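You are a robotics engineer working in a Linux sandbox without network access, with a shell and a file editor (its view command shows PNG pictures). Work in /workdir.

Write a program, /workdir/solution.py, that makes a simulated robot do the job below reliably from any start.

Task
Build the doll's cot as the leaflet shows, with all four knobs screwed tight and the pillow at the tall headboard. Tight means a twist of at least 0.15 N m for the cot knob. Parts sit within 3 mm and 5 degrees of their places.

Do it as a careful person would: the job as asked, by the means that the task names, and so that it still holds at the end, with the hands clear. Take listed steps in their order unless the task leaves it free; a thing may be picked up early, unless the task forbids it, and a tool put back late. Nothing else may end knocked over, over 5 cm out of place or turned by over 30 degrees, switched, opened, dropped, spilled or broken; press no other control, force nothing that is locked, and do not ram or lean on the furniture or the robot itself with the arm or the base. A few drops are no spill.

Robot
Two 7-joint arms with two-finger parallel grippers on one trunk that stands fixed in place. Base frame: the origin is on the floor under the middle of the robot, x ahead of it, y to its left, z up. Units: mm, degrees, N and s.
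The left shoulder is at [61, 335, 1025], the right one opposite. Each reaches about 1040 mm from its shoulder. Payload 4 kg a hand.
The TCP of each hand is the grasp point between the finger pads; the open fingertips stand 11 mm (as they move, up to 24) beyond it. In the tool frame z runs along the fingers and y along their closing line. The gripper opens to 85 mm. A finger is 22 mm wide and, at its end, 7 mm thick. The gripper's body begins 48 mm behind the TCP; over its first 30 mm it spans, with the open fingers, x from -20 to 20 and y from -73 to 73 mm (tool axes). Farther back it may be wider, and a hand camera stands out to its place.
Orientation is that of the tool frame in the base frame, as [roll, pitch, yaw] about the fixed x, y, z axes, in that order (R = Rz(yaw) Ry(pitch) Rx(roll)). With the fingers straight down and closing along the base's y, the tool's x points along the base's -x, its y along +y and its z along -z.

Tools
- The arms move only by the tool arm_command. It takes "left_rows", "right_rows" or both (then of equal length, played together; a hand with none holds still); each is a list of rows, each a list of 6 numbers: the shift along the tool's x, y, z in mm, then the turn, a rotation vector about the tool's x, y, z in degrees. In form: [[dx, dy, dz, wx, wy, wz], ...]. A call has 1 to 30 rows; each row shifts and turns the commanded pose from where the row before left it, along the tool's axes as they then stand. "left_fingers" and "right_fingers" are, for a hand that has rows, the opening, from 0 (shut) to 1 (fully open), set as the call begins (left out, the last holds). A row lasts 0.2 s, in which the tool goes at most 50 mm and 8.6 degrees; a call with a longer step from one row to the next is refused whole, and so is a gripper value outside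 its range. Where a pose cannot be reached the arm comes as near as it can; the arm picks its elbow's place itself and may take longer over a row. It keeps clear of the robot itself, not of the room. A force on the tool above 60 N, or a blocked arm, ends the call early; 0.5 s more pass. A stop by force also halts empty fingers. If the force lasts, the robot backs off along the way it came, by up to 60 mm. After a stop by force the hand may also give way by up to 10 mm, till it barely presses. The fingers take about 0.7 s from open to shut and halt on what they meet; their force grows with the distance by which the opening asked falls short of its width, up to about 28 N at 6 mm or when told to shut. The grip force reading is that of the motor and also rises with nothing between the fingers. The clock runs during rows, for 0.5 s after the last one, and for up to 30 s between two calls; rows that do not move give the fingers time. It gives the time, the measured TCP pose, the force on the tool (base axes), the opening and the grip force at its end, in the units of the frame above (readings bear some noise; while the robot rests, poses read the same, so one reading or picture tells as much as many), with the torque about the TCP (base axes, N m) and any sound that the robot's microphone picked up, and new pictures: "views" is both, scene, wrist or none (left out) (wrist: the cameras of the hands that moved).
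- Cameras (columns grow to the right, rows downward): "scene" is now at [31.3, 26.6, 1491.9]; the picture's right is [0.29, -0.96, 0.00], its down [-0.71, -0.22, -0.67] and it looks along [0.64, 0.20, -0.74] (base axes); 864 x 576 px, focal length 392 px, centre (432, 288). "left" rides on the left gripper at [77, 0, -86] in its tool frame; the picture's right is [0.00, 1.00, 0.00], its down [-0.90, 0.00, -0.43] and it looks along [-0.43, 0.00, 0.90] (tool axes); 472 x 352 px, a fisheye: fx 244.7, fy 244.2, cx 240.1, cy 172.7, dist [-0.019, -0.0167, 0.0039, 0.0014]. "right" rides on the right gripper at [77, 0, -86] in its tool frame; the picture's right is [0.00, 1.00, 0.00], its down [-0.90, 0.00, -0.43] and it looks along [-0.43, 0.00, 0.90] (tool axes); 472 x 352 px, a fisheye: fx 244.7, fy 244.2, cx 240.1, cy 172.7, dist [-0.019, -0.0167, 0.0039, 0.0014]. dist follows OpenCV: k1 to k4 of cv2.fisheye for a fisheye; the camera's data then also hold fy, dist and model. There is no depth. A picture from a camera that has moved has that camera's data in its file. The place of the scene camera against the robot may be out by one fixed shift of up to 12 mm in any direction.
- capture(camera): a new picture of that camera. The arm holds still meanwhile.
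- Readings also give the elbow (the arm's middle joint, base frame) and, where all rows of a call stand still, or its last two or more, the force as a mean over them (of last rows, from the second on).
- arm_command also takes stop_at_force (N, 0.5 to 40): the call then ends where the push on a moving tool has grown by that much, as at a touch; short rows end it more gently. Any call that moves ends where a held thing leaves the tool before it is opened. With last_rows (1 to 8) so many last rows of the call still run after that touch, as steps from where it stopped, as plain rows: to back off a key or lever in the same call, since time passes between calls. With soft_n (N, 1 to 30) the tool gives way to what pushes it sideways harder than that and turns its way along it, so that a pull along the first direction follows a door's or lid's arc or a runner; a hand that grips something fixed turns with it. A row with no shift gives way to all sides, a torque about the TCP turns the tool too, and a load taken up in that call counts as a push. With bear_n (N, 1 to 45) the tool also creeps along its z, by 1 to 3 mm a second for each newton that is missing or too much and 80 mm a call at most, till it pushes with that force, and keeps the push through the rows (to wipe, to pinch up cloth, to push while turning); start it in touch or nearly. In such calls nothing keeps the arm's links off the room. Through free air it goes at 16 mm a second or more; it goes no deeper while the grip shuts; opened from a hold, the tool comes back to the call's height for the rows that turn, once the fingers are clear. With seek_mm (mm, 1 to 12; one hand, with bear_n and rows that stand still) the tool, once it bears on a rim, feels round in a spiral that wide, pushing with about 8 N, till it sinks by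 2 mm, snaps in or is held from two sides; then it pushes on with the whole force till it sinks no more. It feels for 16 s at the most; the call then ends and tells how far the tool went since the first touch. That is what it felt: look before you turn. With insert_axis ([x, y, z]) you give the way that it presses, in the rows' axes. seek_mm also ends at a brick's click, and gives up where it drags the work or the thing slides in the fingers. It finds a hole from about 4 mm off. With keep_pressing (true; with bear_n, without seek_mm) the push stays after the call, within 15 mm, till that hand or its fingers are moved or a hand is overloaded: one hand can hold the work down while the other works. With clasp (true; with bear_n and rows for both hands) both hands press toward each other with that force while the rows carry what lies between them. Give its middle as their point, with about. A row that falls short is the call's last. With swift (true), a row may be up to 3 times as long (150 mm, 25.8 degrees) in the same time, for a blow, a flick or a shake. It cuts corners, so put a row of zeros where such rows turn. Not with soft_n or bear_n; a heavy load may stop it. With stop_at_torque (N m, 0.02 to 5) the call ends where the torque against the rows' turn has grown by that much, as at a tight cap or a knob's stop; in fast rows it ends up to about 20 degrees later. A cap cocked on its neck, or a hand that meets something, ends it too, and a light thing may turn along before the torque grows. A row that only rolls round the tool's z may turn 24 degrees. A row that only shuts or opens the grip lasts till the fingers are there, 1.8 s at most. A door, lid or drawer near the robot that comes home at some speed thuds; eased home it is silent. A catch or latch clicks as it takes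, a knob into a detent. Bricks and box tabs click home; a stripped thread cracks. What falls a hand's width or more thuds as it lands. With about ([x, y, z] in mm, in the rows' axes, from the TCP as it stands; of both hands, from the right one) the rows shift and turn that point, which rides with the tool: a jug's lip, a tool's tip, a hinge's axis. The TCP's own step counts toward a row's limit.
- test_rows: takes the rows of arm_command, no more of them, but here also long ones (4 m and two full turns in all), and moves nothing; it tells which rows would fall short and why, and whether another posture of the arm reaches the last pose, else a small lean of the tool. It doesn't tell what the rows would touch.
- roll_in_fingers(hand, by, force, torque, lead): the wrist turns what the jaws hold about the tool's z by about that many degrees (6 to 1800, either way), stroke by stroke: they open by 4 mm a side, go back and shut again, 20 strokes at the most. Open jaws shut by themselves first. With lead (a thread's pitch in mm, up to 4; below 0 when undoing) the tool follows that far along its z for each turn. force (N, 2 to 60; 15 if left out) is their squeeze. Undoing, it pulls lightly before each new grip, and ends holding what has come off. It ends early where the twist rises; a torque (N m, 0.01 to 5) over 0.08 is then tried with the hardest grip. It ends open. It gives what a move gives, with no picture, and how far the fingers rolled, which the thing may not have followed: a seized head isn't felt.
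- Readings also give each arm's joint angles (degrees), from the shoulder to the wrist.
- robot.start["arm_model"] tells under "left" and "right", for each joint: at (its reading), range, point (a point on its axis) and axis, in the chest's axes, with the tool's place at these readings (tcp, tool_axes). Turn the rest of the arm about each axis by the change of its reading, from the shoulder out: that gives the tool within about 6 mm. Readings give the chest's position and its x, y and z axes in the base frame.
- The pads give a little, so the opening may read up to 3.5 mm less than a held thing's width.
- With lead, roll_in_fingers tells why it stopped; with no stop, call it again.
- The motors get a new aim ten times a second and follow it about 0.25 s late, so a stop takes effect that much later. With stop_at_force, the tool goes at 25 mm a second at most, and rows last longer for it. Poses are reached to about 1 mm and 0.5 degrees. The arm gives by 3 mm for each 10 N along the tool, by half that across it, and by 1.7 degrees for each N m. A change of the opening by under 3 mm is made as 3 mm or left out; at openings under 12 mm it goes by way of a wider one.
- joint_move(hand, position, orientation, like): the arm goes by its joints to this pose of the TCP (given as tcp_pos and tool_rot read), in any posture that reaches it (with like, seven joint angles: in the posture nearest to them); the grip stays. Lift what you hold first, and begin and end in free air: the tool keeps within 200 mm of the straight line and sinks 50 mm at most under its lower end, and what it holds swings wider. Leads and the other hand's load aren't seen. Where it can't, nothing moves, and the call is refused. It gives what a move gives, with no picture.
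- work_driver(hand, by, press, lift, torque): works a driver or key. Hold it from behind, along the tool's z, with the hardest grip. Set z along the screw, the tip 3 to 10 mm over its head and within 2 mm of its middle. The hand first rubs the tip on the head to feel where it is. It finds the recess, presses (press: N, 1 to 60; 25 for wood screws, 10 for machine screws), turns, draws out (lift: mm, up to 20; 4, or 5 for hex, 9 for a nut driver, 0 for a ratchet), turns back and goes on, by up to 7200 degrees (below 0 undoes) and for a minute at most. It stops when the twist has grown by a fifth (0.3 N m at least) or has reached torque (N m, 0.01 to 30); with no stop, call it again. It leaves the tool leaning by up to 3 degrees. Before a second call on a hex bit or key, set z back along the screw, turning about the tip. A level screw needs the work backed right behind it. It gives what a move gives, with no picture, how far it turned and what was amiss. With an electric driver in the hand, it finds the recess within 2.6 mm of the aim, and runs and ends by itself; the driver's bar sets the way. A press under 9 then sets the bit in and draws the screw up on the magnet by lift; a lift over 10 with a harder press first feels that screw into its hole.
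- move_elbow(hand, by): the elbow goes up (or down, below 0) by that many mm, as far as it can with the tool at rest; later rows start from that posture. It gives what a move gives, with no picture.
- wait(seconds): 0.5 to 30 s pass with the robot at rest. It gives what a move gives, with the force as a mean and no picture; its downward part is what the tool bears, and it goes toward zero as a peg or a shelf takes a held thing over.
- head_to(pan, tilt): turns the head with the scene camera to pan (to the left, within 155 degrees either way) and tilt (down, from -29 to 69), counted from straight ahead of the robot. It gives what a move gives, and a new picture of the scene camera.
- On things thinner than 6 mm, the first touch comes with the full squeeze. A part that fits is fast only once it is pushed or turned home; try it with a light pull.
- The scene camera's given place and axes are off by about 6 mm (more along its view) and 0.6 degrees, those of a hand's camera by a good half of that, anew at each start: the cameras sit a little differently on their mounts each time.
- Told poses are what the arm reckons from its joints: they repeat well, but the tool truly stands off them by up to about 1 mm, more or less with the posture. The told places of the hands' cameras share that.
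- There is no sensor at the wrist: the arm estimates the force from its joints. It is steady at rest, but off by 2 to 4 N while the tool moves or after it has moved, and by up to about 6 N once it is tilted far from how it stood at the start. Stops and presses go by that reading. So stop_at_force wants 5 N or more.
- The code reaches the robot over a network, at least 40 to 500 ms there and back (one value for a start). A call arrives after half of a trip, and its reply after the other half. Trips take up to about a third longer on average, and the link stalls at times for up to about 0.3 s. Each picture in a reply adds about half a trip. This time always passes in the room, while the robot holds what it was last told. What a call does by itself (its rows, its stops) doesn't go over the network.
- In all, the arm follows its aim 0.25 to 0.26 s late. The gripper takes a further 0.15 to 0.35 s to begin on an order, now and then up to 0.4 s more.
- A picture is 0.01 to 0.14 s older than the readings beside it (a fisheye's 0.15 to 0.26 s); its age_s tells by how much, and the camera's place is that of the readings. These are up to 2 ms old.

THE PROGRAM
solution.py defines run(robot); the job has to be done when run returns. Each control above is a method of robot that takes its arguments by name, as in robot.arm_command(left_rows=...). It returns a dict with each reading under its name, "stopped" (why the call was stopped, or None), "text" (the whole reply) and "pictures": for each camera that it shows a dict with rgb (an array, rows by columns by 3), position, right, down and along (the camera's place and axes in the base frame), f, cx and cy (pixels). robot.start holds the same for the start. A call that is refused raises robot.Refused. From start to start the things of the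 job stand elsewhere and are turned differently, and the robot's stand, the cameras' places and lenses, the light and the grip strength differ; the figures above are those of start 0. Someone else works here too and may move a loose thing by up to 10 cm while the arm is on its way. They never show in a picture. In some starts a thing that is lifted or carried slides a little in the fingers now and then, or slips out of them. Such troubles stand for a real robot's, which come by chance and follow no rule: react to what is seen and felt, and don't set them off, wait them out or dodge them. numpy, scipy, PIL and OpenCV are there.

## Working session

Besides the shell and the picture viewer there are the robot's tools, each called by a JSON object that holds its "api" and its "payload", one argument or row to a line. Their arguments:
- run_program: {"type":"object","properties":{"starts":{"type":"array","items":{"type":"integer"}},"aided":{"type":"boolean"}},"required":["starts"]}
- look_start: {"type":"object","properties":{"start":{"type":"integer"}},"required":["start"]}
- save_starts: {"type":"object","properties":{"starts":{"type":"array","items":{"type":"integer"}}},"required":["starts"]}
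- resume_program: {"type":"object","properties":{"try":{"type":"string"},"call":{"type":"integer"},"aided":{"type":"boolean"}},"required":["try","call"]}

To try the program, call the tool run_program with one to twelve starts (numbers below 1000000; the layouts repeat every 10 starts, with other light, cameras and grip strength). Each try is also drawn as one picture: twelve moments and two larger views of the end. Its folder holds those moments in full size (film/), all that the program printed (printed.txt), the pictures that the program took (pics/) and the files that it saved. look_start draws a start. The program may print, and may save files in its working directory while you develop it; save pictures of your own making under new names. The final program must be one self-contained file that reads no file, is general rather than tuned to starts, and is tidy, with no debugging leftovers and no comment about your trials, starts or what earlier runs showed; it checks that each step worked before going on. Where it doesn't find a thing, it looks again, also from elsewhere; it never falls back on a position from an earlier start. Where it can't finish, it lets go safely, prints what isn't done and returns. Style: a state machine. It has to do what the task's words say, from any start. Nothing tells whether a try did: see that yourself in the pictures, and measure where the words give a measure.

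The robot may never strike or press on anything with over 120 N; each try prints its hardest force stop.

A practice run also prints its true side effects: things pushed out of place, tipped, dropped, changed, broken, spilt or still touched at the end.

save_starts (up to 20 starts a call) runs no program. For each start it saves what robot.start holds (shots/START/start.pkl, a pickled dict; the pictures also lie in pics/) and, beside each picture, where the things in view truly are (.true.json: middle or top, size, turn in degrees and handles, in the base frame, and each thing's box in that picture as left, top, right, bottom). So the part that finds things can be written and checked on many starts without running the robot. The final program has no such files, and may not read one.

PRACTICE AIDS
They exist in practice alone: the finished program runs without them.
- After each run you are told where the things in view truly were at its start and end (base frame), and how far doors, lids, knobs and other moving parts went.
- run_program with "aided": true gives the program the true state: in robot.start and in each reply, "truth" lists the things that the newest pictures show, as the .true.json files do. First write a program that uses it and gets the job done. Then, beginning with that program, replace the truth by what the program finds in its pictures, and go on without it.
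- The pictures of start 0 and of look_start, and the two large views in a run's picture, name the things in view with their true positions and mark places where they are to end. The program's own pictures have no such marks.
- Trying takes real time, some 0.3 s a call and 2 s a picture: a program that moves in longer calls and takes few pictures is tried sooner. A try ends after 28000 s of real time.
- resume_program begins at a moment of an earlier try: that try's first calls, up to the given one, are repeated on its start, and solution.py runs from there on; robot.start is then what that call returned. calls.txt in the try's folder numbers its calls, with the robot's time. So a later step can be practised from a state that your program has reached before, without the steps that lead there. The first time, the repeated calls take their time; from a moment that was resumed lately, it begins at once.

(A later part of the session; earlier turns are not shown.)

```bash
cd /workdir && cat src/00_geometry.py src/10_parts.py
```

```text
"""Builds the doll's spindle cot: boards, spindles, rails, knobs and pillow, in the leaflet's order.

Units are mm, degrees, N and N m. Poses are 4 x 4 matrices in the robot's base frame.
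"""
from collections import Counter
from contextlib import suppress
from copy import copy
from functools import cached_property
from itertools import chain

import cv2
import numpy as np
from scipy.spatial.transform import Rotation


class Trouble(Exception):
    """A step has not worked; the state machine lets go, looks again and repeats it."""


# ---------------------------------------------------------------- poses

UP = np.array([0.0, 0.0, 1.0])


def norm(v):
    return np.linalg.norm(v, axis=-1)


def unit(v):
    v = np.asarray(v, float)
    return v / (norm(v)[..., None] + 1e-12)


def sin(a):
    return np.sin(np.radians(a))


def cos(a):
    return np.cos(np.radians(a))


def wrap(a, period=360.0):
    return (a + period / 2) % period - period / 2


def heading(v):
    return np.degrees(np.arctan2(v[1], v[0]))


def angle(a, b):
    return np.degrees(np.arctan2(norm(np.cross(a, b)), np.dot(a, b)))


def frame(p=(0, 0, 0), R=np.eye(3)):
    T = np.eye(4)
    T[:3, :3], T[:3, 3] = R, p
    return T


def shift(x=0.0, y=0.0, z=0.0):
    return frame((x, y, z))


def turn(x=0.0, y=0.0, z=0.0):
    return frame(R=Rotation.from_rotvec([x, y, z], degrees=True).as_matrix())


def twist(v):
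    return shift(*v[:3]) @ turn(*v[3:])


def untwist(T):
    return np.r_[T[:3, 3], Rotation.from_matrix(T[:3, :3]).as_rotvec(degrees=True)]


def inv(T):
    return frame(-T[:3, :3].T @ T[:3, 3], T[:3, :3].T)


def at(T):
    return T[:3, 3].copy()


def yaw_of(T):
    return heading(T[:3, 0])


def place(T, points):
    return np.asarray(points, float) @ T[:3, :3].T + T[:3, 3]


def flat(x, y, z, yaw=0.0):
    return shift(x, y, z) @ turn(z=yaw)


def down(p, yaw=0.0):
    """The tool upright at p, with its camera's side toward yaw."""
    return flat(*p, yaw) @ turn(x=180)


def aimed(p, z, x):
    z = unit(z)
    y = unit(np.cross(z, x))
    return frame(p, np.c_[np.cross(y, z), y, z])


def apart(A, B):
    """How far two poses or points lie apart, seen from above."""
    a, b = (at(T) if np.ndim(T) == 2 else np.asarray(T) for T in (A, B))
    return norm(a[:2] - b[:2])


def like(T, other, period):
    """Of the poses that a symmetric part has at T, the one turned most like the other pose."""
    return T @ turn(z=period * round((yaw_of(other) - yaw_of(T)) / period))


# ---------------------------------------------------------------- the kit's parts

POST_X, ROW_Y = 122.0, 66.0            # the base's corner holes, from its middle
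SPINDLE_X = (-72.0, -24.0, 24.0, 72.0)
ALONG_ROW = (-POST_X,) + SPINDLE_X + (POST_X,)
PLATE_TOP = 32.0                       # over the table
MATTRESS_TOP = 16.0                    # this and the next three: over the plate
POST_TOP = 85.0
STUD_TOP = 108.0
RAIL_TOP = 100.0
DOWEL, PIN = 12.0, 9.0                 # the pegs of a board and of a spindle
BALL, BALL_UP = 12.0, 16.0             # a knob's radius, and its middle over its foot
THREAD, PITCH = 5.7, 1.0               # how far a knob screws down, in all and with each turn
PILLOW_X = -83.0


def along(a, b, pitch):
    a, b = np.asarray(a, float), np.asarray(b, float)
    n = max(1, round(norm(b - a) / pitch))
    return a + (np.arange(n)[:, None] + 0.5) / n * (b - a)


def edge(a, b, face, other, pitch):
    """Rows of a point on the edge, its direction and the normals of the two faces that meet there."""
    return [[*p, *unit(np.subtract(b, a)), *face, *other] for p in along(a, b, pitch)]


def oblong(x, y, cx=0.0, cy=0.0):
    return np.array([[-x, -y], [x, -y], [x, y], [-x, y]]) + [cx, cy]


def circle(radius, corners=8):
    a = np.arange(corners) * 360 / corners
    return radius * np.c_[cos(a), sin(a)]


class Solid:
    """A convex prism over a polygon that runs anticlockwise."""

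    def __init__(self, colour, polygon, low, high, pitch=6.0):
        self.colour, self.polygon = colour, polygon
        ends = np.roll(polygon, -1, 0)
        outs = unit(np.cross(np.c_[ends - polygon, np.zeros(len(ends))], UP))
        self.normals = np.r_[outs, [UP, -UP]]
        self.limits = np.r_[(outs[:, :2] * polygon).sum(1), high, -low]
        rows = []
        for a, b, out, before in zip(polygon, ends, outs, np.roll(outs, 1, 0)):
            rows += edge([*a, low], [*b, low], out, -UP, pitch) + edge([*a, high], [*b, high], out, UP, pitch)
            rows += edge([*a, low], [*a, high], out, before, pitch)
        self.edges = np.reshape(rows, (-1, 4, 3))

    def moved(self, T):
        other = copy(self)
        other.normals, other.edges = self.normals @ T[:3, :3].T, self.edges @ T[:3, :3].T
        other.limits = self.limits + other.normals @ at(T)
        other.edges[:, 0] += at(T)
        return other


def first_hit(solids, eye, points):
    """Where the ray from eye through each point first meets a solid: 1 is at the point, inf is nowhere."""
    first = np.full(len(points), np.inf)
    for solid in solids:
        slope = (points - eye) @ solid.normals.T + 1e-9
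        t = (solid.limits - solid.normals @ eye) / slope
        enter, leave = np.where(slope < 0, t, -np.inf).max(1), np.where(slope > 0, t, np.inf).min(1)
        first = np.where((enter < leave) & (enter > 0), np.minimum(first, enter), first)
    return first


class Part:
    """A kind of part: its colour, solids and holes, and how high its frame lies when it lies on the table."""

    def __init__(self, name, colour, solids, height, holes=(), period=180):
        self.name, self.colour, self.solids, self.height, self.period = name, colour, solids, height, period
        self.holes = np.array(holes, float).reshape(-1, 3)
        self.plan = [solid.polygon for solid in solids if solid.colour == colour]

    def placed(self, T):
        return [solid.moved(T) for solid in self.solids]

    def outline(self, eye):
        """Points of the outline as seen from eye, with its direction and its outward normal there."""
        p, way, face, other = np.vstack([s.edges for s in self.solids if s.colour == self.colour]).swapaxes(0, 1)
        sight = unit(eye - p)
        out = unit(np.cross(way, sight))
        out *= np.sign((out * (face + other)).sum(1))[:, None]
        rim = ((face * sight).sum(1) > 0) != ((other * sight).sum(1) > 0)
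        p, way, out = p[rim], way[rim], out[rim]
        free = np.isinf(first_hit(self.solids, eye, p + 0.7 * out)) & np.isinf(first_hit(self.solids, eye, p + 3 * out))
        free &= first_hit([s for s in self.solids if s.colour != self.colour], eye, p - 2 * out) > 1
        return p[free], way[free], out[free]


class Ball(Part):
    def outline(self, eye):
        """All of the ball's rim but its lowest quarter, where the collar shows."""
        F = aimed((0, 0, 0), eye, UP + [1e-3, 0, 0])
        out = place(F, np.c_[circle(1, 48), np.zeros(48)][np.abs(np.arange(48) - 24) > 6])
        return out * BALL / np.sqrt(1 - (BALL / norm(eye)) ** 2), np.cross(F[:3, 2], out) / 2, out


class Cushion(Part):
    def outline(self, eye):
        p, way, out = super().outline(eye)
        straight = (np.abs(p[:, 0]) < 33) | (np.abs(p[:, 1]) < 12)
        return p[straight], way[straight], out[straight]


class Board(Part):
    """Its frame: x across, y up the posts from their feet, z out of the face that is to look inward."""

    def __init__(self, name, end, shoulder, spring, top):
        a = np.arange(0, 181, 12.0)
        crown = np.r_[[[50, shoulder - 1]], np.c_[50 * cos(a), spring + (top - spring) * sin(a)], [[-50, shoulder - 1]]]
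        solids = [Solid("white", crown, -4, 4), Solid("white", oblong(58, shoulder / 2 - 6, 0, shoulder / 2 + 6), -4, 4)]
        for x in (-ROW_Y, ROW_Y):
            solids += [Solid("white", oblong(8, POST_TOP / 2, x, POST_TOP / 2), -8, 8, 4.0),
                       Solid("wood", oblong(4, DOWEL / 2, x, -DOWEL / 2), -4, 4),
                       Solid("steel", oblong(2.5, 12, x, STUD_TOP - 12), -2.5, 2.5)]
        super().__init__(name, "white", solids, 8.0, period=360)
        self.end, self.top = end, top
        self.seat = aimed((end * POST_X, 0, 0), (-end, 0, 0), (0, -end, 0))

    def outline(self, eye):
        """Seen edge on, only the outer edge of the near post's top tells where the board is."""
        if abs(eye[2]) > 20:
            return super().outline(eye)
        z, side = np.r_[-6.2:-4.2:8j, 4.2:6.2:8j], np.sign(eye[0])
        p, way = np.c_[0 * z + side * (ROW_Y + 7.6), 0 * z + POST_TOP - 0.4, z], np.tile(UP, (len(z), 1))
        return p, way / 4, unit(np.cross(eye - p, way)) * side


class Spindle(Part):
    """Its frame lies in the under side of the lower collar, whose near rim is what is seen of it in the hand."""

    def outline(self, eye):
        a = heading(eye) + np.arange(-75, 76, 12.5)
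        radial, way = np.c_[cos(a), sin(a), 0 * a], np.c_[-sin(a), cos(a), 0 * a]
        p = 5.8 * radial + 0.3 * UP
        out = unit(np.cross(way, eye - p))
        return p, way / 4, out * np.sign((out * radial).sum(1))[:, None]


class Pads(Part):
    """The two edges of each wide open pad that stand out darkest, in the tool's frame."""

    def outline(self, eye):
        rows = []
        for y in (-42.55, 42.55):
            rows += edge([-10.6, y, -14], [-10.6, y, 8], [-1, 0, 0], [0, 0, 0], 2.0)
            rows += edge([-8, y, 10.6], [7, y, 10.6], [0, 0, 1], [0, 0, 0], 2.0)
        p, way, face, _ = np.split(np.array(rows), 4, axis=1)
        out = unit(np.cross(way, eye - p))
        return p, way / 2, out * np.sign((out * face).sum(1))[:, None]


# The base's frame lies on its plate, with x toward the footboard.
BASE = Part("base", "white", [Solid("white", oblong(134, 78), -14, 0), Solid("blue", oblong(107, 53), 0, MATTRESS_TOP - 1)],
            PLATE_TOP, [(x, y, 0) for y in (-ROW_Y, ROW_Y) for x in ALONG_ROW])
MATTRESS = Part("mattress", "blue", BASE.solids[1:], PLATE_TOP + MATTRESS_TOP)
RAIL = Part("rail", "white", [Solid("white", oblong(131, 8), -7.5, 7.5)], 7.5, [(x, 0, 7.5) for x in ALONG_ROW])
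FOOTBOARD = Board("footboard", 1, 63.0, 63.0, 85.0)
HEADBOARD = Board("headboard", -1, 80.0, 103.0, 125.0)
SPINDLE = Spindle("spindle", "wood", [Solid("wood", circle(6.2), 0, POST_TOP, 12.0), Solid("wood", circle(3, 4), -PIN, POST_TOP + PIN, 12.0)], 6.0)
FALLEN = Part("fallen spindle", "wood", [Solid("wood", oblong(POST_TOP / 2, 5.5), -3, 3), Solid("wood", oblong(51, 2.5), -1.5, 1.5)], 6.0)
RACK = Part("rack", "brown", [Solid("brown", oblong(78, 36), -16, 0)], 16.0)
RACK_HOLES = [(x, y, 0) for x in (-60, -20, 20, 60) for y in (-20, 20)]
PILLOW = Cushion("pillow", "yellow", [Solid("yellow", oblong(42, 21), -6, 6, 4.0)], 11.0)
KNOB = Ball("knob", "pink", [Solid("pink", circle(BALL, 12), -BALL, BALL)], BALL_UP, period=1)
COLLAR = Solid("pink", circle(8, 12), -BALL_UP, 0)
PADS = Pads("pads", "dark", [], 0.0)
```

```bash
cd /workdir && cat src/20_vision.py src/30_arm.py
```

```text
# ---------------------------------------------------------------- seeing

# For each colour: weights on red, green and blue (each over the table's) and the least step in hue that is an edge.
TINTS = {"white": ((0.55, -1, 0.45), 0.06), "pink": ((1, -1, 0), 0.2), "yellow": ((1, 0, -1), 0.15),
         "brown": ((1, -1, 0), 0.15), "wood": ((1, 0, -1), 0.15), "dark": ((0, -1, 0), 0.2), "light": ((0, 1, 0), 0.2)}
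CELL = 2.0


class View:
    """One picture and the pose of the camera that took it."""

    def __init__(self, picture, pose):
        self.rgb, self.pose = np.asarray(picture["rgb"]), pose
        self.focal = np.array([picture["f"], picture["fy"]], float)
        self.centre = np.array([picture["cx"], picture["cy"]], float)
        self.dist = picture["dist"]

    @property
    def eye(self):
        return at(self.pose)

    def within(self, T):
        """The same picture, with the camera's pose given in the frame T."""
        other = copy(self)
        other.pose = inv(T) @ self.pose
        return other

    def bulge(self, t):
        return 1 + sum(k * t ** (2 * i + 2) for i, k in enumerate(self.dist))

    def project(self, points):
        q = (np.asarray(points, float) - self.eye) @ self.pose[:3, :3]
        r = norm(q[..., :2]) + 1e-9
        t = np.minimum(np.arctan2(r, q[..., 2]), 1.5)
        return q[..., :2] * (t * self.bulge(t) / r)[..., None] * self.focal + self.centre

    def ray(self, pixels):
        m = (np.asarray(pixels, float) - self.centre) / self.focal
        t = r = norm(m)[..., None] + 1e-9
        for _ in range(8):
            t = r / self.bulge(t)
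        return np.concatenate([m * np.sin(t) / r, np.cos(t)], -1) @ self.pose[:3, :3].T

    def hit(self, pixels, z):
        ray = self.ray(pixels)
        return self.eye + ray * (z - self.eye[2]) / ray[..., 2:]

    def sample(self, image, points):
        uv = self.project(points).astype(np.float32)
        grid = uv.reshape(-1, uv.shape[-2], 2)
        return cv2.remap(image.astype(np.float32), grid, None, cv2.INTER_LINEAR).reshape(uv.shape[:-1] + image.shape[2:])

    @cached_property
    def levels(self):
        """Each channel over that of the green table, which takes out the light and the colour cast."""
        soft = cv2.blur(self.rgb.astype(np.float32), (5, 5))
        red, green, blue = np.moveaxis(soft, 2, 0)
        table = (green > 1.02 * red) & (green > 1.1 * blue) & (green > 70) & (green < 250)
        if table.sum() < 300:
            raise Trouble("the table is not in view")
        return (self.rgb + np.float32(1)) / np.median(soft[table], axis=0)

    @cached_property
    def masks(self):
        red, green, blue = np.moveaxis(np.log(cv2.GaussianBlur(self.levels, (0, 0), 0.8)), 2, 0)
        a, b = red - green, blue - green
        dark = (np.maximum(red, green) < -0.8).astype(np.uint8)
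        dark = cv2.morphologyEx(dark, cv2.MORPH_OPEN, np.ones((7, 7), np.uint8))
        return {"clear": cv2.dilate(dark, np.ones((7, 7), np.uint8)) == 0,
                "table": np.hypot(a, b) < 0.09,
                "white": (a + b > 0.15) & (b > 0) & (a < 0.33) & (green > -0.25),
                "blue": (b - a > 0.12) & (b > 0.15) & (green > -0.1),
                "pink": (a > 0.36) & (b > 0.08),
                "yellow": (a - b > 0.22) & (a < 0.32) & (green > -0.05),
                "wood": (a - b > 0.24) & (a > 0.15) & (b < -0.03) & (green > -0.25),
                "brown": (a > 0.2) & (a - b > 0.3) & (green < 0.05)}

    @cached_property
    def spots(self):
        """The middles of small dark holes in bright faces."""
        grey = self.levels.mean(2)
        face = cv2.morphologyEx(grey, cv2.MORPH_CLOSE, cv2.getStructuringElement(cv2.MORPH_ELLIPSE, (21, 21)))
        depth = 1 - grey / face
        count, labels, boxes, _ = cv2.connectedComponentsWithStats(((depth > 0.33) & (face > 0.85)).astype(np.uint8))
        found = [(-99.0, -99.0)]
        for i in range(1, count):
            x, y, w, h, area = boxes[i]
            if area < 4 or max(w, h) > 19 or area < 0.5 * w * h or min(x, y) < 1:
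                continue
            box = np.s_[y - 1:y + h + 1, x - 1:x + w + 1]
            weight = cv2.dilate((labels[box] == i).astype(np.uint8), np.ones((3, 3), np.uint8)) * np.clip(depth[box] - 0.1, 0, 0.35)
            found.append((np.indices(weight.shape)[::-1] * weight).sum((1, 2)) / weight.sum() + [x - 1, y - 1])
        return np.array(found)

    def holes(self, points, reach):
        """For holes expected at these points: which are seen within reach, and at what pixels."""
        gaps = norm(self.project(points)[:, None] - self.spots)
        return gaps.min(1) < reach * self.focal[0] / norm(points - self.eye), self.spots[gaps.argmin(1)]

    def steps(self, colour, points, ways, outs, reach):
        """How far along outs the colour ends (NaN where it does not), and which points can be seen at all.

        The step in hue, which shading leaves alone, picks the edge; the step in tint places it exactly.
        White fades into the table on upright faces and into the floor; such an edge counts as not seen.
        """
        weights, least = TINTS[colour]
        pixel = np.median(norm(points - self.eye)) / self.focal[0]
        s = np.arange(-np.ceil(2 * reach / pixel) - 5, np.ceil(2 * reach / pixel) + 6) * pixel / 2
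        lines = points[:, None] + outs[:, None] * s[:, None]
        clear = self.sample(self.masks["clear"] | (colour == "dark"), lines)[:, 4:-4] > 0.99
        levels = np.mean([self.sample(self.levels, lines + k * ways[:, None]) for k in (-1.5, 0, 1.5)], axis=0)
        tint = levels @ weights
        hue = tint if colour in ("dark", "light") else tint / np.maximum(levels.mean(2), 0.3)
        total = np.cumsum(np.pad([hue, tint], ((0, 0), (0, 0), (1, 0))), axis=2)
        hue, tint = ((total[..., 4:-5] - total[..., :-9]) - (total[..., 9:] - total[..., 5:-4])) / 4
        s, rows = s[4:-4], np.arange(len(points))
        rough = (hue * clear * (1 - 0.4 * (s / s[-1]) ** 2)).argmax(1)
        best = np.where(np.abs(np.arange(len(s)) - rough[:, None]) < 3, tint, -9)[:, 1:-1].argmax(1) + 1
        before, peak, after = (tint[rows, best + k] for k in (-1, 0, 1))
        bend = np.minimum(before - 2 * peak + after, -1e-6)
        offset = s[best] + np.clip((before - after) / (2 * bend), -1, 1) * pixel / 2
        found = (hue[rows, rough] > least) & clear[rows, best]
        inside, outside, floor = (self.sample(self.masks[name], points + k * pixel * outs) > 0.5
                                  for name, k in (("white", -7), ("white", 3), ("brown", 4)))
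        faint = (colour == "white") & (floor | inside & ~outside)
        return np.where(found, offset, np.nan), clear[:, len(s) // 2] & (found | ~faint)

    def plan(self, image, low, high, z):
        """The image as seen from straight above, on the level z: rows run along x, columns along y."""
        x, y = np.meshgrid(np.arange(low[0], high[0], CELL), np.arange(low[1], high[1], CELL), indexing="ij")
        return self.sample(image, np.stack([x, y, 0 * x + z], -1))

    def search(self, part, low, high, z, count=1):
        """The best matches of the part's plan with its middle between low and high, as (score, pose)."""
        half = int(max(norm(p).max() for p in part.plan) / CELL) + 8
        low, high = np.subtract(low, half * CELL), np.add(high, (half + 1) * CELL)
        plan = self.plan(np.where(self.masks[part.colour], 1.0, -1.0) * self.masks["clear"], low, high, z)
        yaws = np.arange(0, part.period, 3.0 if part is RAIL else 6.0)
        scores = []
        for yaw in yaws:
            inside = drawn(part, yaw, half)
            gap = cv2.distanceTransform(1 - inside, cv2.DIST_L2, 3) * CELL
            ring = (gap > 5) & (gap < 13)
            scores.append(cv2.matchTemplate(plan, np.float32(inside / inside.sum() - ring / ring.sum()) / 2, cv2.TM_CCORR))
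        best, which = np.max(scores, axis=0), np.argmax(scores, axis=0)
        found = []
        for _ in range(count):
            i, j = np.unravel_index(best.argmax(), best.shape)
            yaw = yaws[which[i, j]]
            found.append((best[i, j], flat(*(low + CELL * (np.array([i, j]) + half)), z, yaw)))
            taken = cv2.dilate(drawn(part, yaw, half), np.ones((7, 7), np.uint8))
            wide = np.pad(best, half)
            wide[i:i + 2 * half + 1, j:j + 2 * half + 1][taken > 0] = -1
            best = wide[half:-half, half:-half]
        return found


def knob_axis(views, middle, around):
    """The way that a knob's crown points, from where its collar stands out of the ball in the pictures."""
    poses = [flat(*middle, yaw) @ turn(x=-tilt) for tilt in (0, 75, 132, 180) for yaw in range(0, 360, 6 if tilt % 180 else 360)]
    scores = np.zeros(len(poses))
    for view in views:
        ring = np.vstack([circle(radius, 60) for radius in np.arange(BALL + 1, BALL + 7)])
        ring = place(aimed(middle, view.eye - middle, (1, 0.3, 0.2)), np.c_[ring, np.zeros(len(ring))])
        pink = (2 * view.sample(view.masks["pink"], ring) - 1) * view.sample(view.masks["clear"], ring)
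        pink *= first_hit(around, view.eye, ring) > 1
        scores += [pink @ np.isfinite(first_hit([COLLAR.moved(T)], view.eye, ring)) for T in poses]
    return poses[scores.argmax()][:3, 2]


def drawn(part, yaw, half):
    image = np.zeros((2 * half + 1, 2 * half + 1), np.uint8)
    for polygon in part.plan:
        cells = polygon @ turn(z=yaw)[:2, :2].T / CELL + half
        cv2.fillPoly(image, [np.int32(cells[:, ::-1] * 16)], 1, shift=4)
    return image


def fit(views, part, pose, free=(0, 1, 5), around=(), reaches=(8, 5, 3, 2, 2), cue=None):
    """Moves the pose, along the free ones of its own six ways, till the part's outline and holes meet the pictures.

    around are other solids, which may hide it. Gives the pose and the share of the outline in view that lies on an edge.
    """
    free, support = list(free), 0.0
    alike = [solid for solid in around if solid.colour in (part.colour, "blue" if part.colour == "white" else None)]
    for reach in reaches:
        rows, visible = [np.zeros((0, 8))], 0
        for view in views:
            R, eye = pose[:3, :3], place(inv(pose), view.eye)
            p, way, out = part.outline(eye)
            shown = np.isinf(first_hit(alike, view.eye, place(pose, p + 3 * out)))
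            for side in (-2, 2):
                shown &= first_hit(around, view.eye, place(pose, p + side * out)) > 0.98
            if shown.any():
                p, way, out = p[shown], way[shown], out[shown]
                gap, clear = view.steps(cue or part.colour, place(pose, p), way @ R.T, out @ R.T, reach)
                visible += clear.sum()
                rows.append(np.c_[p, out, gap, 0.3 + 0.4 * norm(p - eye) / view.focal[0]][~np.isnan(gap)])
            if len(part.holes):
                seen, spots = view.holes(place(pose, part.holes), reach)
                for hole, ray in zip(part.holes[seen], view.ray(spots[seen]) @ R):
                    rows.append([[*hole, *a, a @ (eye - hole), 0.25] for a in aimed(hole, ray, (1, 0.3, 0.2))[:3, :2].T])
                    visible += 2
        rows = np.vstack(rows)
        if len(rows) < 8:
            return pose, 0.0
        p, out, gap, noise = rows[:, :3], rows[:, 3:6], rows[:, 6], rows[:, 7]
        A = np.c_[out, np.radians(np.cross(p, out))][:, free]
        step = np.zeros(6)
        for spread in (reach, reach / 2, 1, 1):
            miss = (gap - A @ step[free]) / noise
            weight = 1 / noise ** 2 / (1 + (miss / max(spread, 1)) ** 2)
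            step[free] = np.linalg.solve(A.T * weight @ A + 0.01 * np.eye(len(free)), A.T * weight @ gap)
        pose = pose @ twist(step)
        support = (np.abs(gap - A @ step[free]) < 0.5 + 2 * noise).sum() / max(visible, 12)
    return pose, support


# ---------------------------------------------------------------- moving

STILL = [[0.0] * 6]
MOUNT = aimed((77, 0, -86), (-0.43, 0, 0.9028), (0, 1, 0))   # the hand's camera, in the tool's frame
SIGHT = np.array([-sin(10), 0.0, cos(10)])   # the middle of what the fingers leave free of its picture
TIP = 23.5                              # shut fingertips, beyond the TCP
UPPER_ARM, FOREARM, HAND = 420.8, 314.4, 309.3
MIRROR = np.diag([1.0, -1.0, 1.0, 1.0])


class Link:
    """The robot, with its newest readings."""

    def __init__(self, robot):
        self.robot, self.readings = robot, robot.start

    def call(self, name, **arguments):
        try:
            reply = getattr(self.robot, name)(**arguments)
        except self.robot.Refused as why:
            raise Trouble(f"{name} was refused: {why}")
        if "t" in reply:
            self.readings = reply
        return reply


class Arm:
    def __init__(self, link, side):
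        self.link, self.side = link, side
        self.sign = 1 if side == "left" else -1
        self.shoulder = np.array([60.0, 330.0 * self.sign, 1025.0])
        self.mount = MOUNT
        self.load = self.held = None   # the part in the fingers, and its pose in the tool's frame
        self.width = 0.0               # the opening that it was gripped with

    def read(self, name):
        return self.link.readings[f"{self.side}_{name}"]

    @property
    def pose(self):
        return frame(self.read("tcp_pos"), Rotation.from_euler("xyz", self.read("tool_rot"), degrees=True).as_matrix())

    @property
    def opening(self):
        return self.read("opening")

    def stretch(self, T):
        return norm(place(T, [0, 0, -HAND]) - self.shoulder)

    def joints(self, T):
        """The joint angles for this pose with the elbow up."""
        wrist = place(T, [0, 0, -HAND]) - self.shoulder
        if self.sign < 0:
            T, wrist = MIRROR @ T @ MIRROR, wrist * [1, -1, 1]
        way, span = unit(wrist), np.clip(norm(wrist), 240, 734)
        near = (UPPER_ARM ** 2 - FOREARM ** 2 + span ** 2) / (2 * span)
        upper = way * near + unit(UP - way * way[2]) * np.sqrt(UPPER_ARM ** 2 - near ** 2)
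        fore = unit(way * span - upper)
        hinge, bend = unit(np.cross(UP, way)), np.cross(fore, T[:3, 2])
        return [-heading(way), angle(UP, upper), 0.0, angle(upper, fore),
                heading([bend @ hinge, bend @ np.cross(fore, hinge)]), angle(fore, T[:3, 2]),
                heading([-bend @ T[:3, 1], -bend @ T[:3, 0]])]

    def reaches(self, T, span=695):
        joints = self.joints(T)
        return self.stretch(T) < span and 12 < joints[5] < 108 and abs(joints[6]) < 165

    def rows(self, rows, fingers=None, **options):
        """Plays the rows; gives why they were stopped, if they were."""
        if fingers is not None:
            options[f"{self.side}_fingers"] = float(np.clip(fingers / 85, 0, 1))
        for i in range(0, len(rows), 30):
            options[f"{self.side}_rows"] = np.array(rows[i:i + 30], float).tolist()
            stopped = self.link.call("arm_command", **options)["stopped"]
            if stopped:
                return stopped

    def path(self, A, B, step=48.0):
        """Rows along the straight line from A to B; the hand rolls the way that its last joint allows."""
        swing = unit(np.cross(A[:3, 2], B[:3, 2])) * angle(A[:3, 2], B[:3, 2])
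        roll = untwist(inv(turn(*swing) @ A) @ B)[5]

        def poses(n):
            return [frame(at(A) + k * (at(B) - at(A)), (turn(*swing * k) @ A @ turn(z=roll * k))[:3, :3])
                    for k in np.linspace(0, 1, n + 1)]

        if abs(roll) > 30:
            last = np.unwrap([self.read("joint angles")[6]] + [self.joints(T)[6] for T in poses(12)], period=360)[-1]
            if abs(last) > 185:
                roll -= 360 * np.sign(last) * self.sign
        line = poses(int(max(norm(at(B) - at(A)) / step, np.hypot(norm(swing), roll) / 8.4)) + 1)
        return [untwist(inv(a) @ b) for a, b in zip(line, line[1:])]

    def move(self, *poses, fingers=None, step=48.0, rest=0):
        """Through free air, by way of these poses."""
        rows, last = [], self.pose
        for T in poses:
            rows += self.path(last, T, step) + STILL
            last = T
        stopped = self.rows(rows[:-1] + STILL * rest, fingers)
        if stopped:
            raise Trouble(f"the {self.side} hand was stopped: {stopped}")
        if norm(at(self.pose) - at(last)) > 20:
            raise Trouble(f"the {self.side} hand did not get there")

    def settle(self, T, within=0.4):
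        """Comes to T as exactly as the joints' friction lets it."""
        for _ in range(5):
            miss = untwist(inv(self.pose) @ T)
            if norm(miss[:3]) < within and norm(miss[3:]) < 0.7 * within:
                break
            self.move(T if norm(miss[:3]) > 2 else self.pose @ twist(0.65 * miss), rest=1)

    def slide(self, way, step=48.0, **options):
        """Shifts the commanded pose by way, given in the base frame."""
        n = int(norm(np.asarray(way, float)) / step) + 1
        return self.rows([np.r_[np.asarray(way) @ self.pose[:3, :3] / n, 0, 0, 0]] * n, **options)

    def feel(self, way, force=8, step=4.0):
        """Goes that way till it touches; tells whether it did."""
        goal = at(self.pose) + way
        if self.slide(way, step, stop_at_force=force):
            return True
        short = (goal - at(self.pose)) @ unit(way)
        if short > 2.5:
            self.slide(-short * unit(way))
        return short > 2.5

    def shake(self, sink):
        """Takes the load round in shrinking circles as it sinks, which leads it onto its pegs or off them."""
        k = np.linspace(0, 1, 31)
        r = np.interp(k, (0, 0.04, 0.3, 0.97, 1), (0, 4.5, 4.5, 1.8, 0))
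        self.rows(np.diff([r * cos(1440 * k), r * sin(1440 * k), sink * np.minimum(1, 4 * k), 0 * k, 0 * k, 0.13 * r * sin(2000 * k)]).T)

    def roll(self, by, fingers=None, push=0.0, step=20.0):
        """Rolls about the fingers' axis, once they have come to their opening."""
        n = int(np.ceil(abs(by) / step))
        stopped = self.rows(STILL * (0 if fingers is None else 4) + [[0, 0, push / n, 0, 0, by / n]] * n, fingers)
        if stopped:
            raise Trouble(f"the {self.side} hand was stopped: {stopped}")

    def grip(self, width):
        self.rows(STILL, width)

    def hold(self, part, held):
        self.load, self.held, self.width = part, held, self.opening

    def let_go(self, width):
        self.load = self.held = None
        self.grip(width)

    def carried(self, T):
        return self.load.placed(T @ self.held) if self.load else []

    def holds(self, width, slack=2.5):
        return abs(self.opening - width) < slack and self.read("grasp_force") > 10

    def swing(self, T):
        """By the joints to T, with the elbow up again."""
        self.link.call("joint_move", hand=self.side, position=at(T).tolist(), like=[float(j) for j in self.joints(T)],
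                       orientation=Rotation.from_matrix(T[:3, :3]).as_euler("xyz", degrees=True).tolist())

    def viewpoint(self, target, distance, yaw=0.0, least=0):
        """The most upright pose in reach from which the camera sees the target from that distance."""
        out = unit((np.asarray(target, float) - self.shoulder) * [1, 1, 0])
        for lean in range(least, 65, 5):
            T = aimed((0, 0, 0), out * sin(lean) - UP * cos(lean), (cos(yaw), sin(yaw), 0))
            T[:3, 3] = target - place(T, at(MOUNT) + distance * SIGHT)
            if self.stretch(T) < 680:
                break
        return T

    def view(self):
        reply = self.link.call("arm_command", views="wrist", **{f"{self.side}_rows": STILL})
        return View(reply["pictures"][self.side], self.pose @ self.mount)


def room(T, opening, points):
    """How far the hand at T stays from these points; below 0, how deep they lie in it."""
    tip = TIP - 13 * (opening / 85) ** 2.5
    boxes = np.array([[-11, 11, opening / 2 + 11, tip - 38, tip], [-20, 20, opening / 2 + 30, tip - 55, tip - 30],
                      [-20, 20, 73, -90, tip - 55], [0, 110, 50, -140, -65]])
    x, y, z = place(inv(T), points).T[:, :, None]
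    blocks = [np.maximum(boxes[:, 0] - x, x - boxes[:, 1]), np.abs(y) - boxes[:, 2], np.maximum(boxes[:, 3] - z, z - boxes[:, 4])]
    wrist = [np.hypot(x, y) - 56, z + 81, -300 - z]
    outside = np.concatenate([blocks, wrist], axis=2)
    return (np.linalg.norm(np.maximum(outside, 0), axis=0) + np.minimum(outside.max(0), 0)).min(initial=99.0)
```

```bash
cd /workdir && cat src/40_job.py
```

```text
# ---------------------------------------------------------------- finding and handling things

BENCH_LOW, BENCH_HIGH = (490, -230), (940, 680)   # where the kit is looked for
OVERVIEWS = ((730, 390, 520, 0), (730, 10, 520, 0),   # points of the table, and from how far and what side it is seen
             (720, 130, 400, -35), (680, -80, 400, 35), (720, 290, 400, 35), (720, 540, 400, -35))
WIDTHS = {RAIL: (16, 28), KNOB: (24, 40), PILLOW: (44, 62), FALLEN: (11, 42),   # where it is gripped, and of the open fingers
          FOOTBOARD: (16, 34), HEADBOARD: (16, 34)}
CLEAR = 172.0   # nothing of the kit stands higher than this over the table


class Bench:
    """The two arms and what is known of the things on the table."""

    def __init__(self, robot):
        self.link = Link(robot)
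        self.left, self.right = Arm(self.link, "left"), Arm(self.link, "right")
        self.table = 740.0
        self.loose = {part: [] for part in WIDTHS}
        self.lost = None       # the kind of part that has just left the fingers
        self.dropped = set()   # all kinds that ever have
        self.rack = self.cot = None
        self.racked = list(RACK_HOLES)
        self.blocked = []   # poses that a hand could not get to
        self.boards, self.spindles, self.rails, self.knobs = [], [], [], []

    def nearer(self, point):
        return self.left if point[1] > 100 else self.right

    def other(self, arm):
        return self.right if arm is self.left else self.left

    def level(self, part):
        return self.table + part.height

    # ------------------------------------------------------------ getting about

    def home(self, arm):
        T = down((440, 470 if arm is self.left else -330, 1080))
        if norm(at(arm.pose) - at(T)) > 10:
            if arm.pose[2, 3] < self.table + 240:
                arm.move(self.raised(arm, shift(z=self.table + 250 - arm.pose[2, 3]) @ arm.pose))
            arm.swing(T)

    def raised(self, arm, T):
        """T lifted till the fingers and their load are over all that stands on the table, and drawn into reach."""
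        low = min([T[2, 3] - TIP] + [solid.edges[:, 0, 2].min() for solid in arm.carried(T)])
        T = shift(z=max(0.0, self.table + CLEAR - low)) @ T
        while arm.stretch(T) > 715:
            T = shift(*3 * unit((arm.shoulder - at(T)) * [1, 1, 0])) @ T
        return T

    def travel(self, arm, T, fingers=None):
        """To T, over the top of all that stands on the table."""
        here = arm.pose
        if apart(here, T) < 12 and norm(untwist(inv(here) @ T)[3:]) < 10:
            arm.move(T, fingers=fingers)
        elif fingers is None or abs(fingers - arm.opening) < 3:
            arm.move(self.raised(arm, here), self.raised(arm, T), T)
        else:
            arm.move(self.raised(arm, here))
            arm.move(self.raised(arm, T), T, fingers=fingers)

    def built(self):
        """The cot as far as it is built."""
        solids, taken = list(BASE.solids), list(self.spindles)
        holes = [(x, y, RAIL_TOP) for y in self.rails for x in SPINDLE_X]
        for board in self.boards:
            solids += board.placed(board.seat)
            taken += [(board.end * POST_X, y) for y in (-ROW_Y, ROW_Y)]
        for x, y in self.spindles:
            solids += SPINDLE.placed(shift(x, y))
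        for y in self.rails:
            solids += RAIL.placed(shift(0, y, RAIL_TOP - RAIL.height))
        for x, y in self.knobs:
            solids += KNOB.placed(shift(x, y, RAIL_TOP + BALL_UP))
        cot = Part("cot", "white", solids, PLATE_TOP, holes + [hole for hole in BASE.holes if tuple(hole[:2]) not in taken])
        cot.plan = BASE.plan
        return cot

    def scene(self, but=None):
        """The solids of all that is known to be on the table or in a hand, but for the thing at that pose or in that hand."""
        things = [(part, T) for part, poses in self.loose.items() for T in poses]
        things += [(arm.load, arm.pose @ arm.held) for arm in (self.left, self.right) if arm.load and arm is not but]
        if self.rack is not None:
            things += [(RACK, self.rack)] + [(SPINDLE, self.rack @ shift(*hole)) for hole in self.racked]
        if self.cot is not None:
            things.append((self.built(), self.cot))
        return [solid for part, T in things if T is not but for solid in part.placed(T)]

    # ------------------------------------------------------------ looking

    def spot(self, views, part, low=BENCH_LOW, high=BENCH_HIGH, count=1, ground=0.0):
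        """Up to count poses of this kind of part, the surest first; ground is how high over the table it rests."""
        found = []
        for view in views:
            for score, T in view.search(part, low, high, self.level(part) + ground, count + 1):
                if score > 0.45:
                    T, support = fit([view], part, T)
                    if support > 0.45:
                        found.append((score * min(support, 1), T))
        poses = []
        for _, T in sorted(found, key=lambda f: -f[0]):
            if all(np.abs(place(inv(P), at(T))[:2] / np.abs(part.plan[0]).max(0)).max() > 1.4 for P in poses):
                poses.append(T)
        return poses[:count]

    def look(self, arm, target, distance, yaw=0.0, lean=0, fingers=None):
        self.home(self.other(arm))
        self.travel(arm, arm.viewpoint(np.r_[target[:2], self.table], distance, yaw, lean), fingers=fingers)
        return arm.view()

    def overview(self, x, y, distance, yaw):
        return self.look(self.left if y > 200 else self.right, (x, y), distance, yaw, 25, 85)

    def seek(self, views, part, count):
        """Poses of so many parts of this kind in the views, to which it adds others till they are found."""
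        while len(views) < 2 or len(poses := self.spot(views, part, count=count)) < count:
            if len(views) == len(OVERVIEWS):
                raise Trouble(f"a {part.name} is not found")
            views.append(self.overview(*OVERVIEWS[len(views)]))
        return poses

    def find(self, part, near):
        """Looks for the part round where it was last seen, from one side after another, and then all over the table."""
        known, middle = self.scene(but=near), at(near)[:2]
        close = ((self.look(self.nearer(middle), middle, 280 + reach, yaw, fingers=85), reach)
                 for yaw, reach in ((0, 130), (-70, 130), (70, 200), (0, 350)))
        for view, reach in chain(close, ((self.overview(*stand), 500) for stand in OVERVIEWS)):
            for ground in (0.0, MATTRESS.height):
                for T in self.spot([view], part, middle - reach, middle + reach, 4, ground):
                    if first_hit(known, view.eye, at(T)[None])[0] > 1 and self.in_cot(T) == (ground > 0):
                        return like(T, near, part.period)
        raise Trouble(f"the {part.name} is not found")

    def in_cot(self, pose):
        return (np.abs(place(inv(self.cot), at(pose))[:2]) < [POST_X, ROW_Y]).all()

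    def lies_tipped(self, part, index):
        """Looks at a rail or a knob from three sides. A tipped knob's pose gets its x along the axis that would right it."""
        pose = self.loose[part][index] = self.find(part, self.loose[part][index])
        views = [self.look(self.nearer(at(pose)), at(pose)[:2] + aside, 300) for aside in circle(100, 3)]
        around = self.scene(but=pose)
        if part is RAIL:
            return max(view.holes(place(pose, RAIL.holes), 4)[0].sum() for view in views) < 3
        middle = at(fit(views, KNOB, pose, (0, 1, 2), around)[0])
        axis = knob_axis(views, middle, around)
        self.note('knob axis', middle, axis)
        self.loose[part][index] = flat(*middle, heading(axis) - 90)
        return axis[2] < 0.9

    def find_cot(self, arm):
        cot, around = self.built(), self.scene(but=self.cot)
        for yaw in (0, -70, 70):
            view = self.look(arm, at(self.cot), 420, yaw)
            rough = view.search(MATTRESS, at(self.cot)[:2] - 140, at(self.cot)[:2] + 140, self.level(MATTRESS))[0][1]
            guesses = [like(rough, self.cot, 180) @ shift(x, y, -MATTRESS_TOP) for x in (-24, -12, 0, 12, 24) for y in (-9, 0, 9)]
            T, support = max((fit([view], cot, T, around=around) for T in guesses + [self.cot]), key=lambda f: f[1])
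            if support > 0.62:
                self.cot = T
                return
        raise Trouble("the cot is not found")

    def check_cot(self, arm, view):
        """Measures the cot anew; tells whether it still stood where it was thought to."""
        T, support = fit([view], self.built(), self.cot, around=self.scene(but=self.cot))
        if support < 0.6 or apart(T, self.cot) > 9:
            self.find_cot(arm)
            return False
        moved, self.cot = untwist(inv(self.cot) @ T), T
        return norm(moved[:2]) < 4 and abs(moved[5]) < 1.5

    def hover(self, arm, goal, fingers=None):
        """Brings the hand to a pose given in the cot's frame, and measures the cot from there."""
        for _ in range(4):
            self.travel(arm, self.cot @ goal, fingers)
            view = arm.view()
            if self.check_cot(arm, view):
                return view
        raise Trouble("the cot does not stay where it was seen")

    def in_hand(self, arm, view, free, **options):
        """Measures anew how the load sits in the hand; tells whether it was seen."""
        pose, support = fit([view], arm.load, arm.pose @ arm.held, free, self.scene(but=arm), **options)
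        self.note(arm.load.name, 'in hand', untwist(inv(arm.pose @ arm.held) @ pose), round(support, 2))
        if support > 0.4:
            arm.held = inv(arm.pose) @ pose
        return support > 0.4

    def free_spot(self, view, part, pose, wish):
        """The pose nearest to wish where the part, now at pose, would lie on bare table with room for the fingers round it."""
        half = int((norm(part.plan[0]).max() + 26) / CELL) + 2
        gap = cv2.distanceTransform(1 - drawn(part, yaw_of(wish), half), cv2.DIST_L2, 3) * CELL
        low = at(wish)[:2] - 150 - half * CELL
        bare = view.plan(view.masks["table"] & view.masks["clear"], low, at(wish)[:2] + 150 + half * CELL, self.table)
        own = place(pose, np.c_[part.plan[0] + 8 * np.sign(part.plan[0]), np.zeros(len(part.plan[0]))])
        cv2.fillPoly(bare, [np.int32((own[:, :2] - low)[:, ::-1] / CELL)], 1)
        for margin in (26, 18):
            spots = low + CELL * (half + np.argwhere(cv2.matchTemplate(1 - bare, np.float32(gap <= margin), cv2.TM_CCORR) < 4))
            for x, y in spots[np.argsort(norm(spots - at(wish)[:2]))][::5]:
                if self.left.stretch(down((x, y, self.table + 30))) < 690:
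                    return flat(x, y, self.level(part), yaw_of(wish))
        raise Trouble(f"there is no free place for the {part.name}")

    # ------------------------------------------------------------ taking and putting down

    def best_grasp(self, arm, part, pose, grasps, least=-2.0):
        """Of (cost, tool pose in the part's frame), the one in reach that suits best and has at least that much room."""
        points, best = np.vstack([solid.edges[:, 0] for solid in self.scene(but=pose)]), None
        points = points[norm(points - at(pose)) < 250]
        for cost, G in grasps:
            T = pose @ G
            if arm.reaches(T, 705) and arm.reaches(T @ shift(z=-60), 715):
                gap = min(12, *(room(T @ shift(z=-back), WIDTHS[part][1], points) for back in (0, 28, 55)))
                cost += -6 * gap + 0.3 * max(0, arm.stretch(T) - 670) + abs(arm.joints(T)[6]) / 30
                cost += 60 * sum(norm(untwist(inv(B) @ T)) < 35 for B in self.blocked)
                if gap >= least and (best is None or cost < best[0]):
                    best = cost, G

    def take(self, arm, part, index, grasps):
        """Takes a loose part off the table, after a last look from close by."""
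        poses, (width, opening) = self.loose[part], WIDTHS[part]
        for _ in range(4):
            self.home(self.other(arm))
            G = self.best_grasp(arm, part, poses[index], grasps)
            if G is None:
                raise Trouble(f"the {part.name} is out of the {arm.side} hand's reach")
            self.travel(arm, poses[index] @ G @ shift(z=-55), fingers=opening)
            T, support = fit([arm.view()], part, poses[index], around=self.scene(but=poses[index]))
            if support < 0.55 or apart(T, poses[index]) > 9:
                poses[index] = self.find(part, poses[index])
                continue
            poses[index] = T
            break
        else:
            raise Trouble(f"the {part.name} does not stay where it was seen")
        goal = T @ G
        arm.move(goal @ shift(z=-28))
        arm.settle(goal @ shift(z=-28), 0.6)
        if arm.feel(at(goal) - at(arm.pose), 9) and norm(at(goal) - at(arm.pose)) > 2.5:
            self.blocked.append(goal)
            arm.move(goal @ shift(z=-55))
            raise Trouble(f"the fingers met something over the {part.name}")
        arm.settle(goal, 0.7)
        arm.grip(0)
        if not arm.holds(width, 3 + width / 10):
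            arm.grip(opening)
            arm.move(goal @ shift(z=-55))
            raise Trouble(f"the {part.name} is not between the fingers")
        poses.pop(index)
        arm.hold(part, inv(arm.pose) @ T)
        arm.held[1, 3] = inv(G)[1, 3]
        self.lift(arm)

    def lift(self, arm):
        """Lifts what has just been gripped, gently at first, and sets it back if the grip gives way."""
        start, force = arm.pose, arm.read("grasp_force")
        for T, step in ((shift(z=28) @ start, 15), (self.raised(arm, start), 48)):
            arm.move(T, step=step)
            if not arm.holds(arm.width) or arm.read("grasp_force") < 0.85 * force:
                if abs(arm.opening - arm.width) < 2.5:
                    arm.move(shift(z=14) @ start)
                    arm.feel(at(start) - at(arm.pose), 6)
                self.lose(arm)
                raise Trouble("the grip does not hold")

    def lose(self, arm):
        """Opens the fingers, and notes what they held as loose where it was last."""
        part, T = arm.load, arm.pose @ arm.held
        self.note('LOST', part.name, at(T))
        arm.let_go(arm.width + 14)
        if part is SPINDLE:
            self.racked += [hole for hole in RACK_HOLES if norm(place(self.rack, hole) - at(T)) < 7]
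        else:
            self.loose[part].append(flat(*at(T)[:2], self.level(part), yaw_of(T)))
            self.dropped.add(part)
            self.lost = part

    def put_down(self, arm, pose):
        part, goal = arm.load, pose @ inv(arm.held)
        tipping = pose[2, 2] < 0.9
        self.travel(arm, shift(z=12) @ goal)
        arm.feel(at(goal) - at(arm.pose) - (0.5 + 6 * tipping) * UP, 7, 2.0)
        arm.let_go(arm.opening + (8 if tipping else 16))
        arm.move(arm.pose @ shift(z=-50))
        self.loose[part].append(flat(*at(pose), yaw_of(pose)))
```

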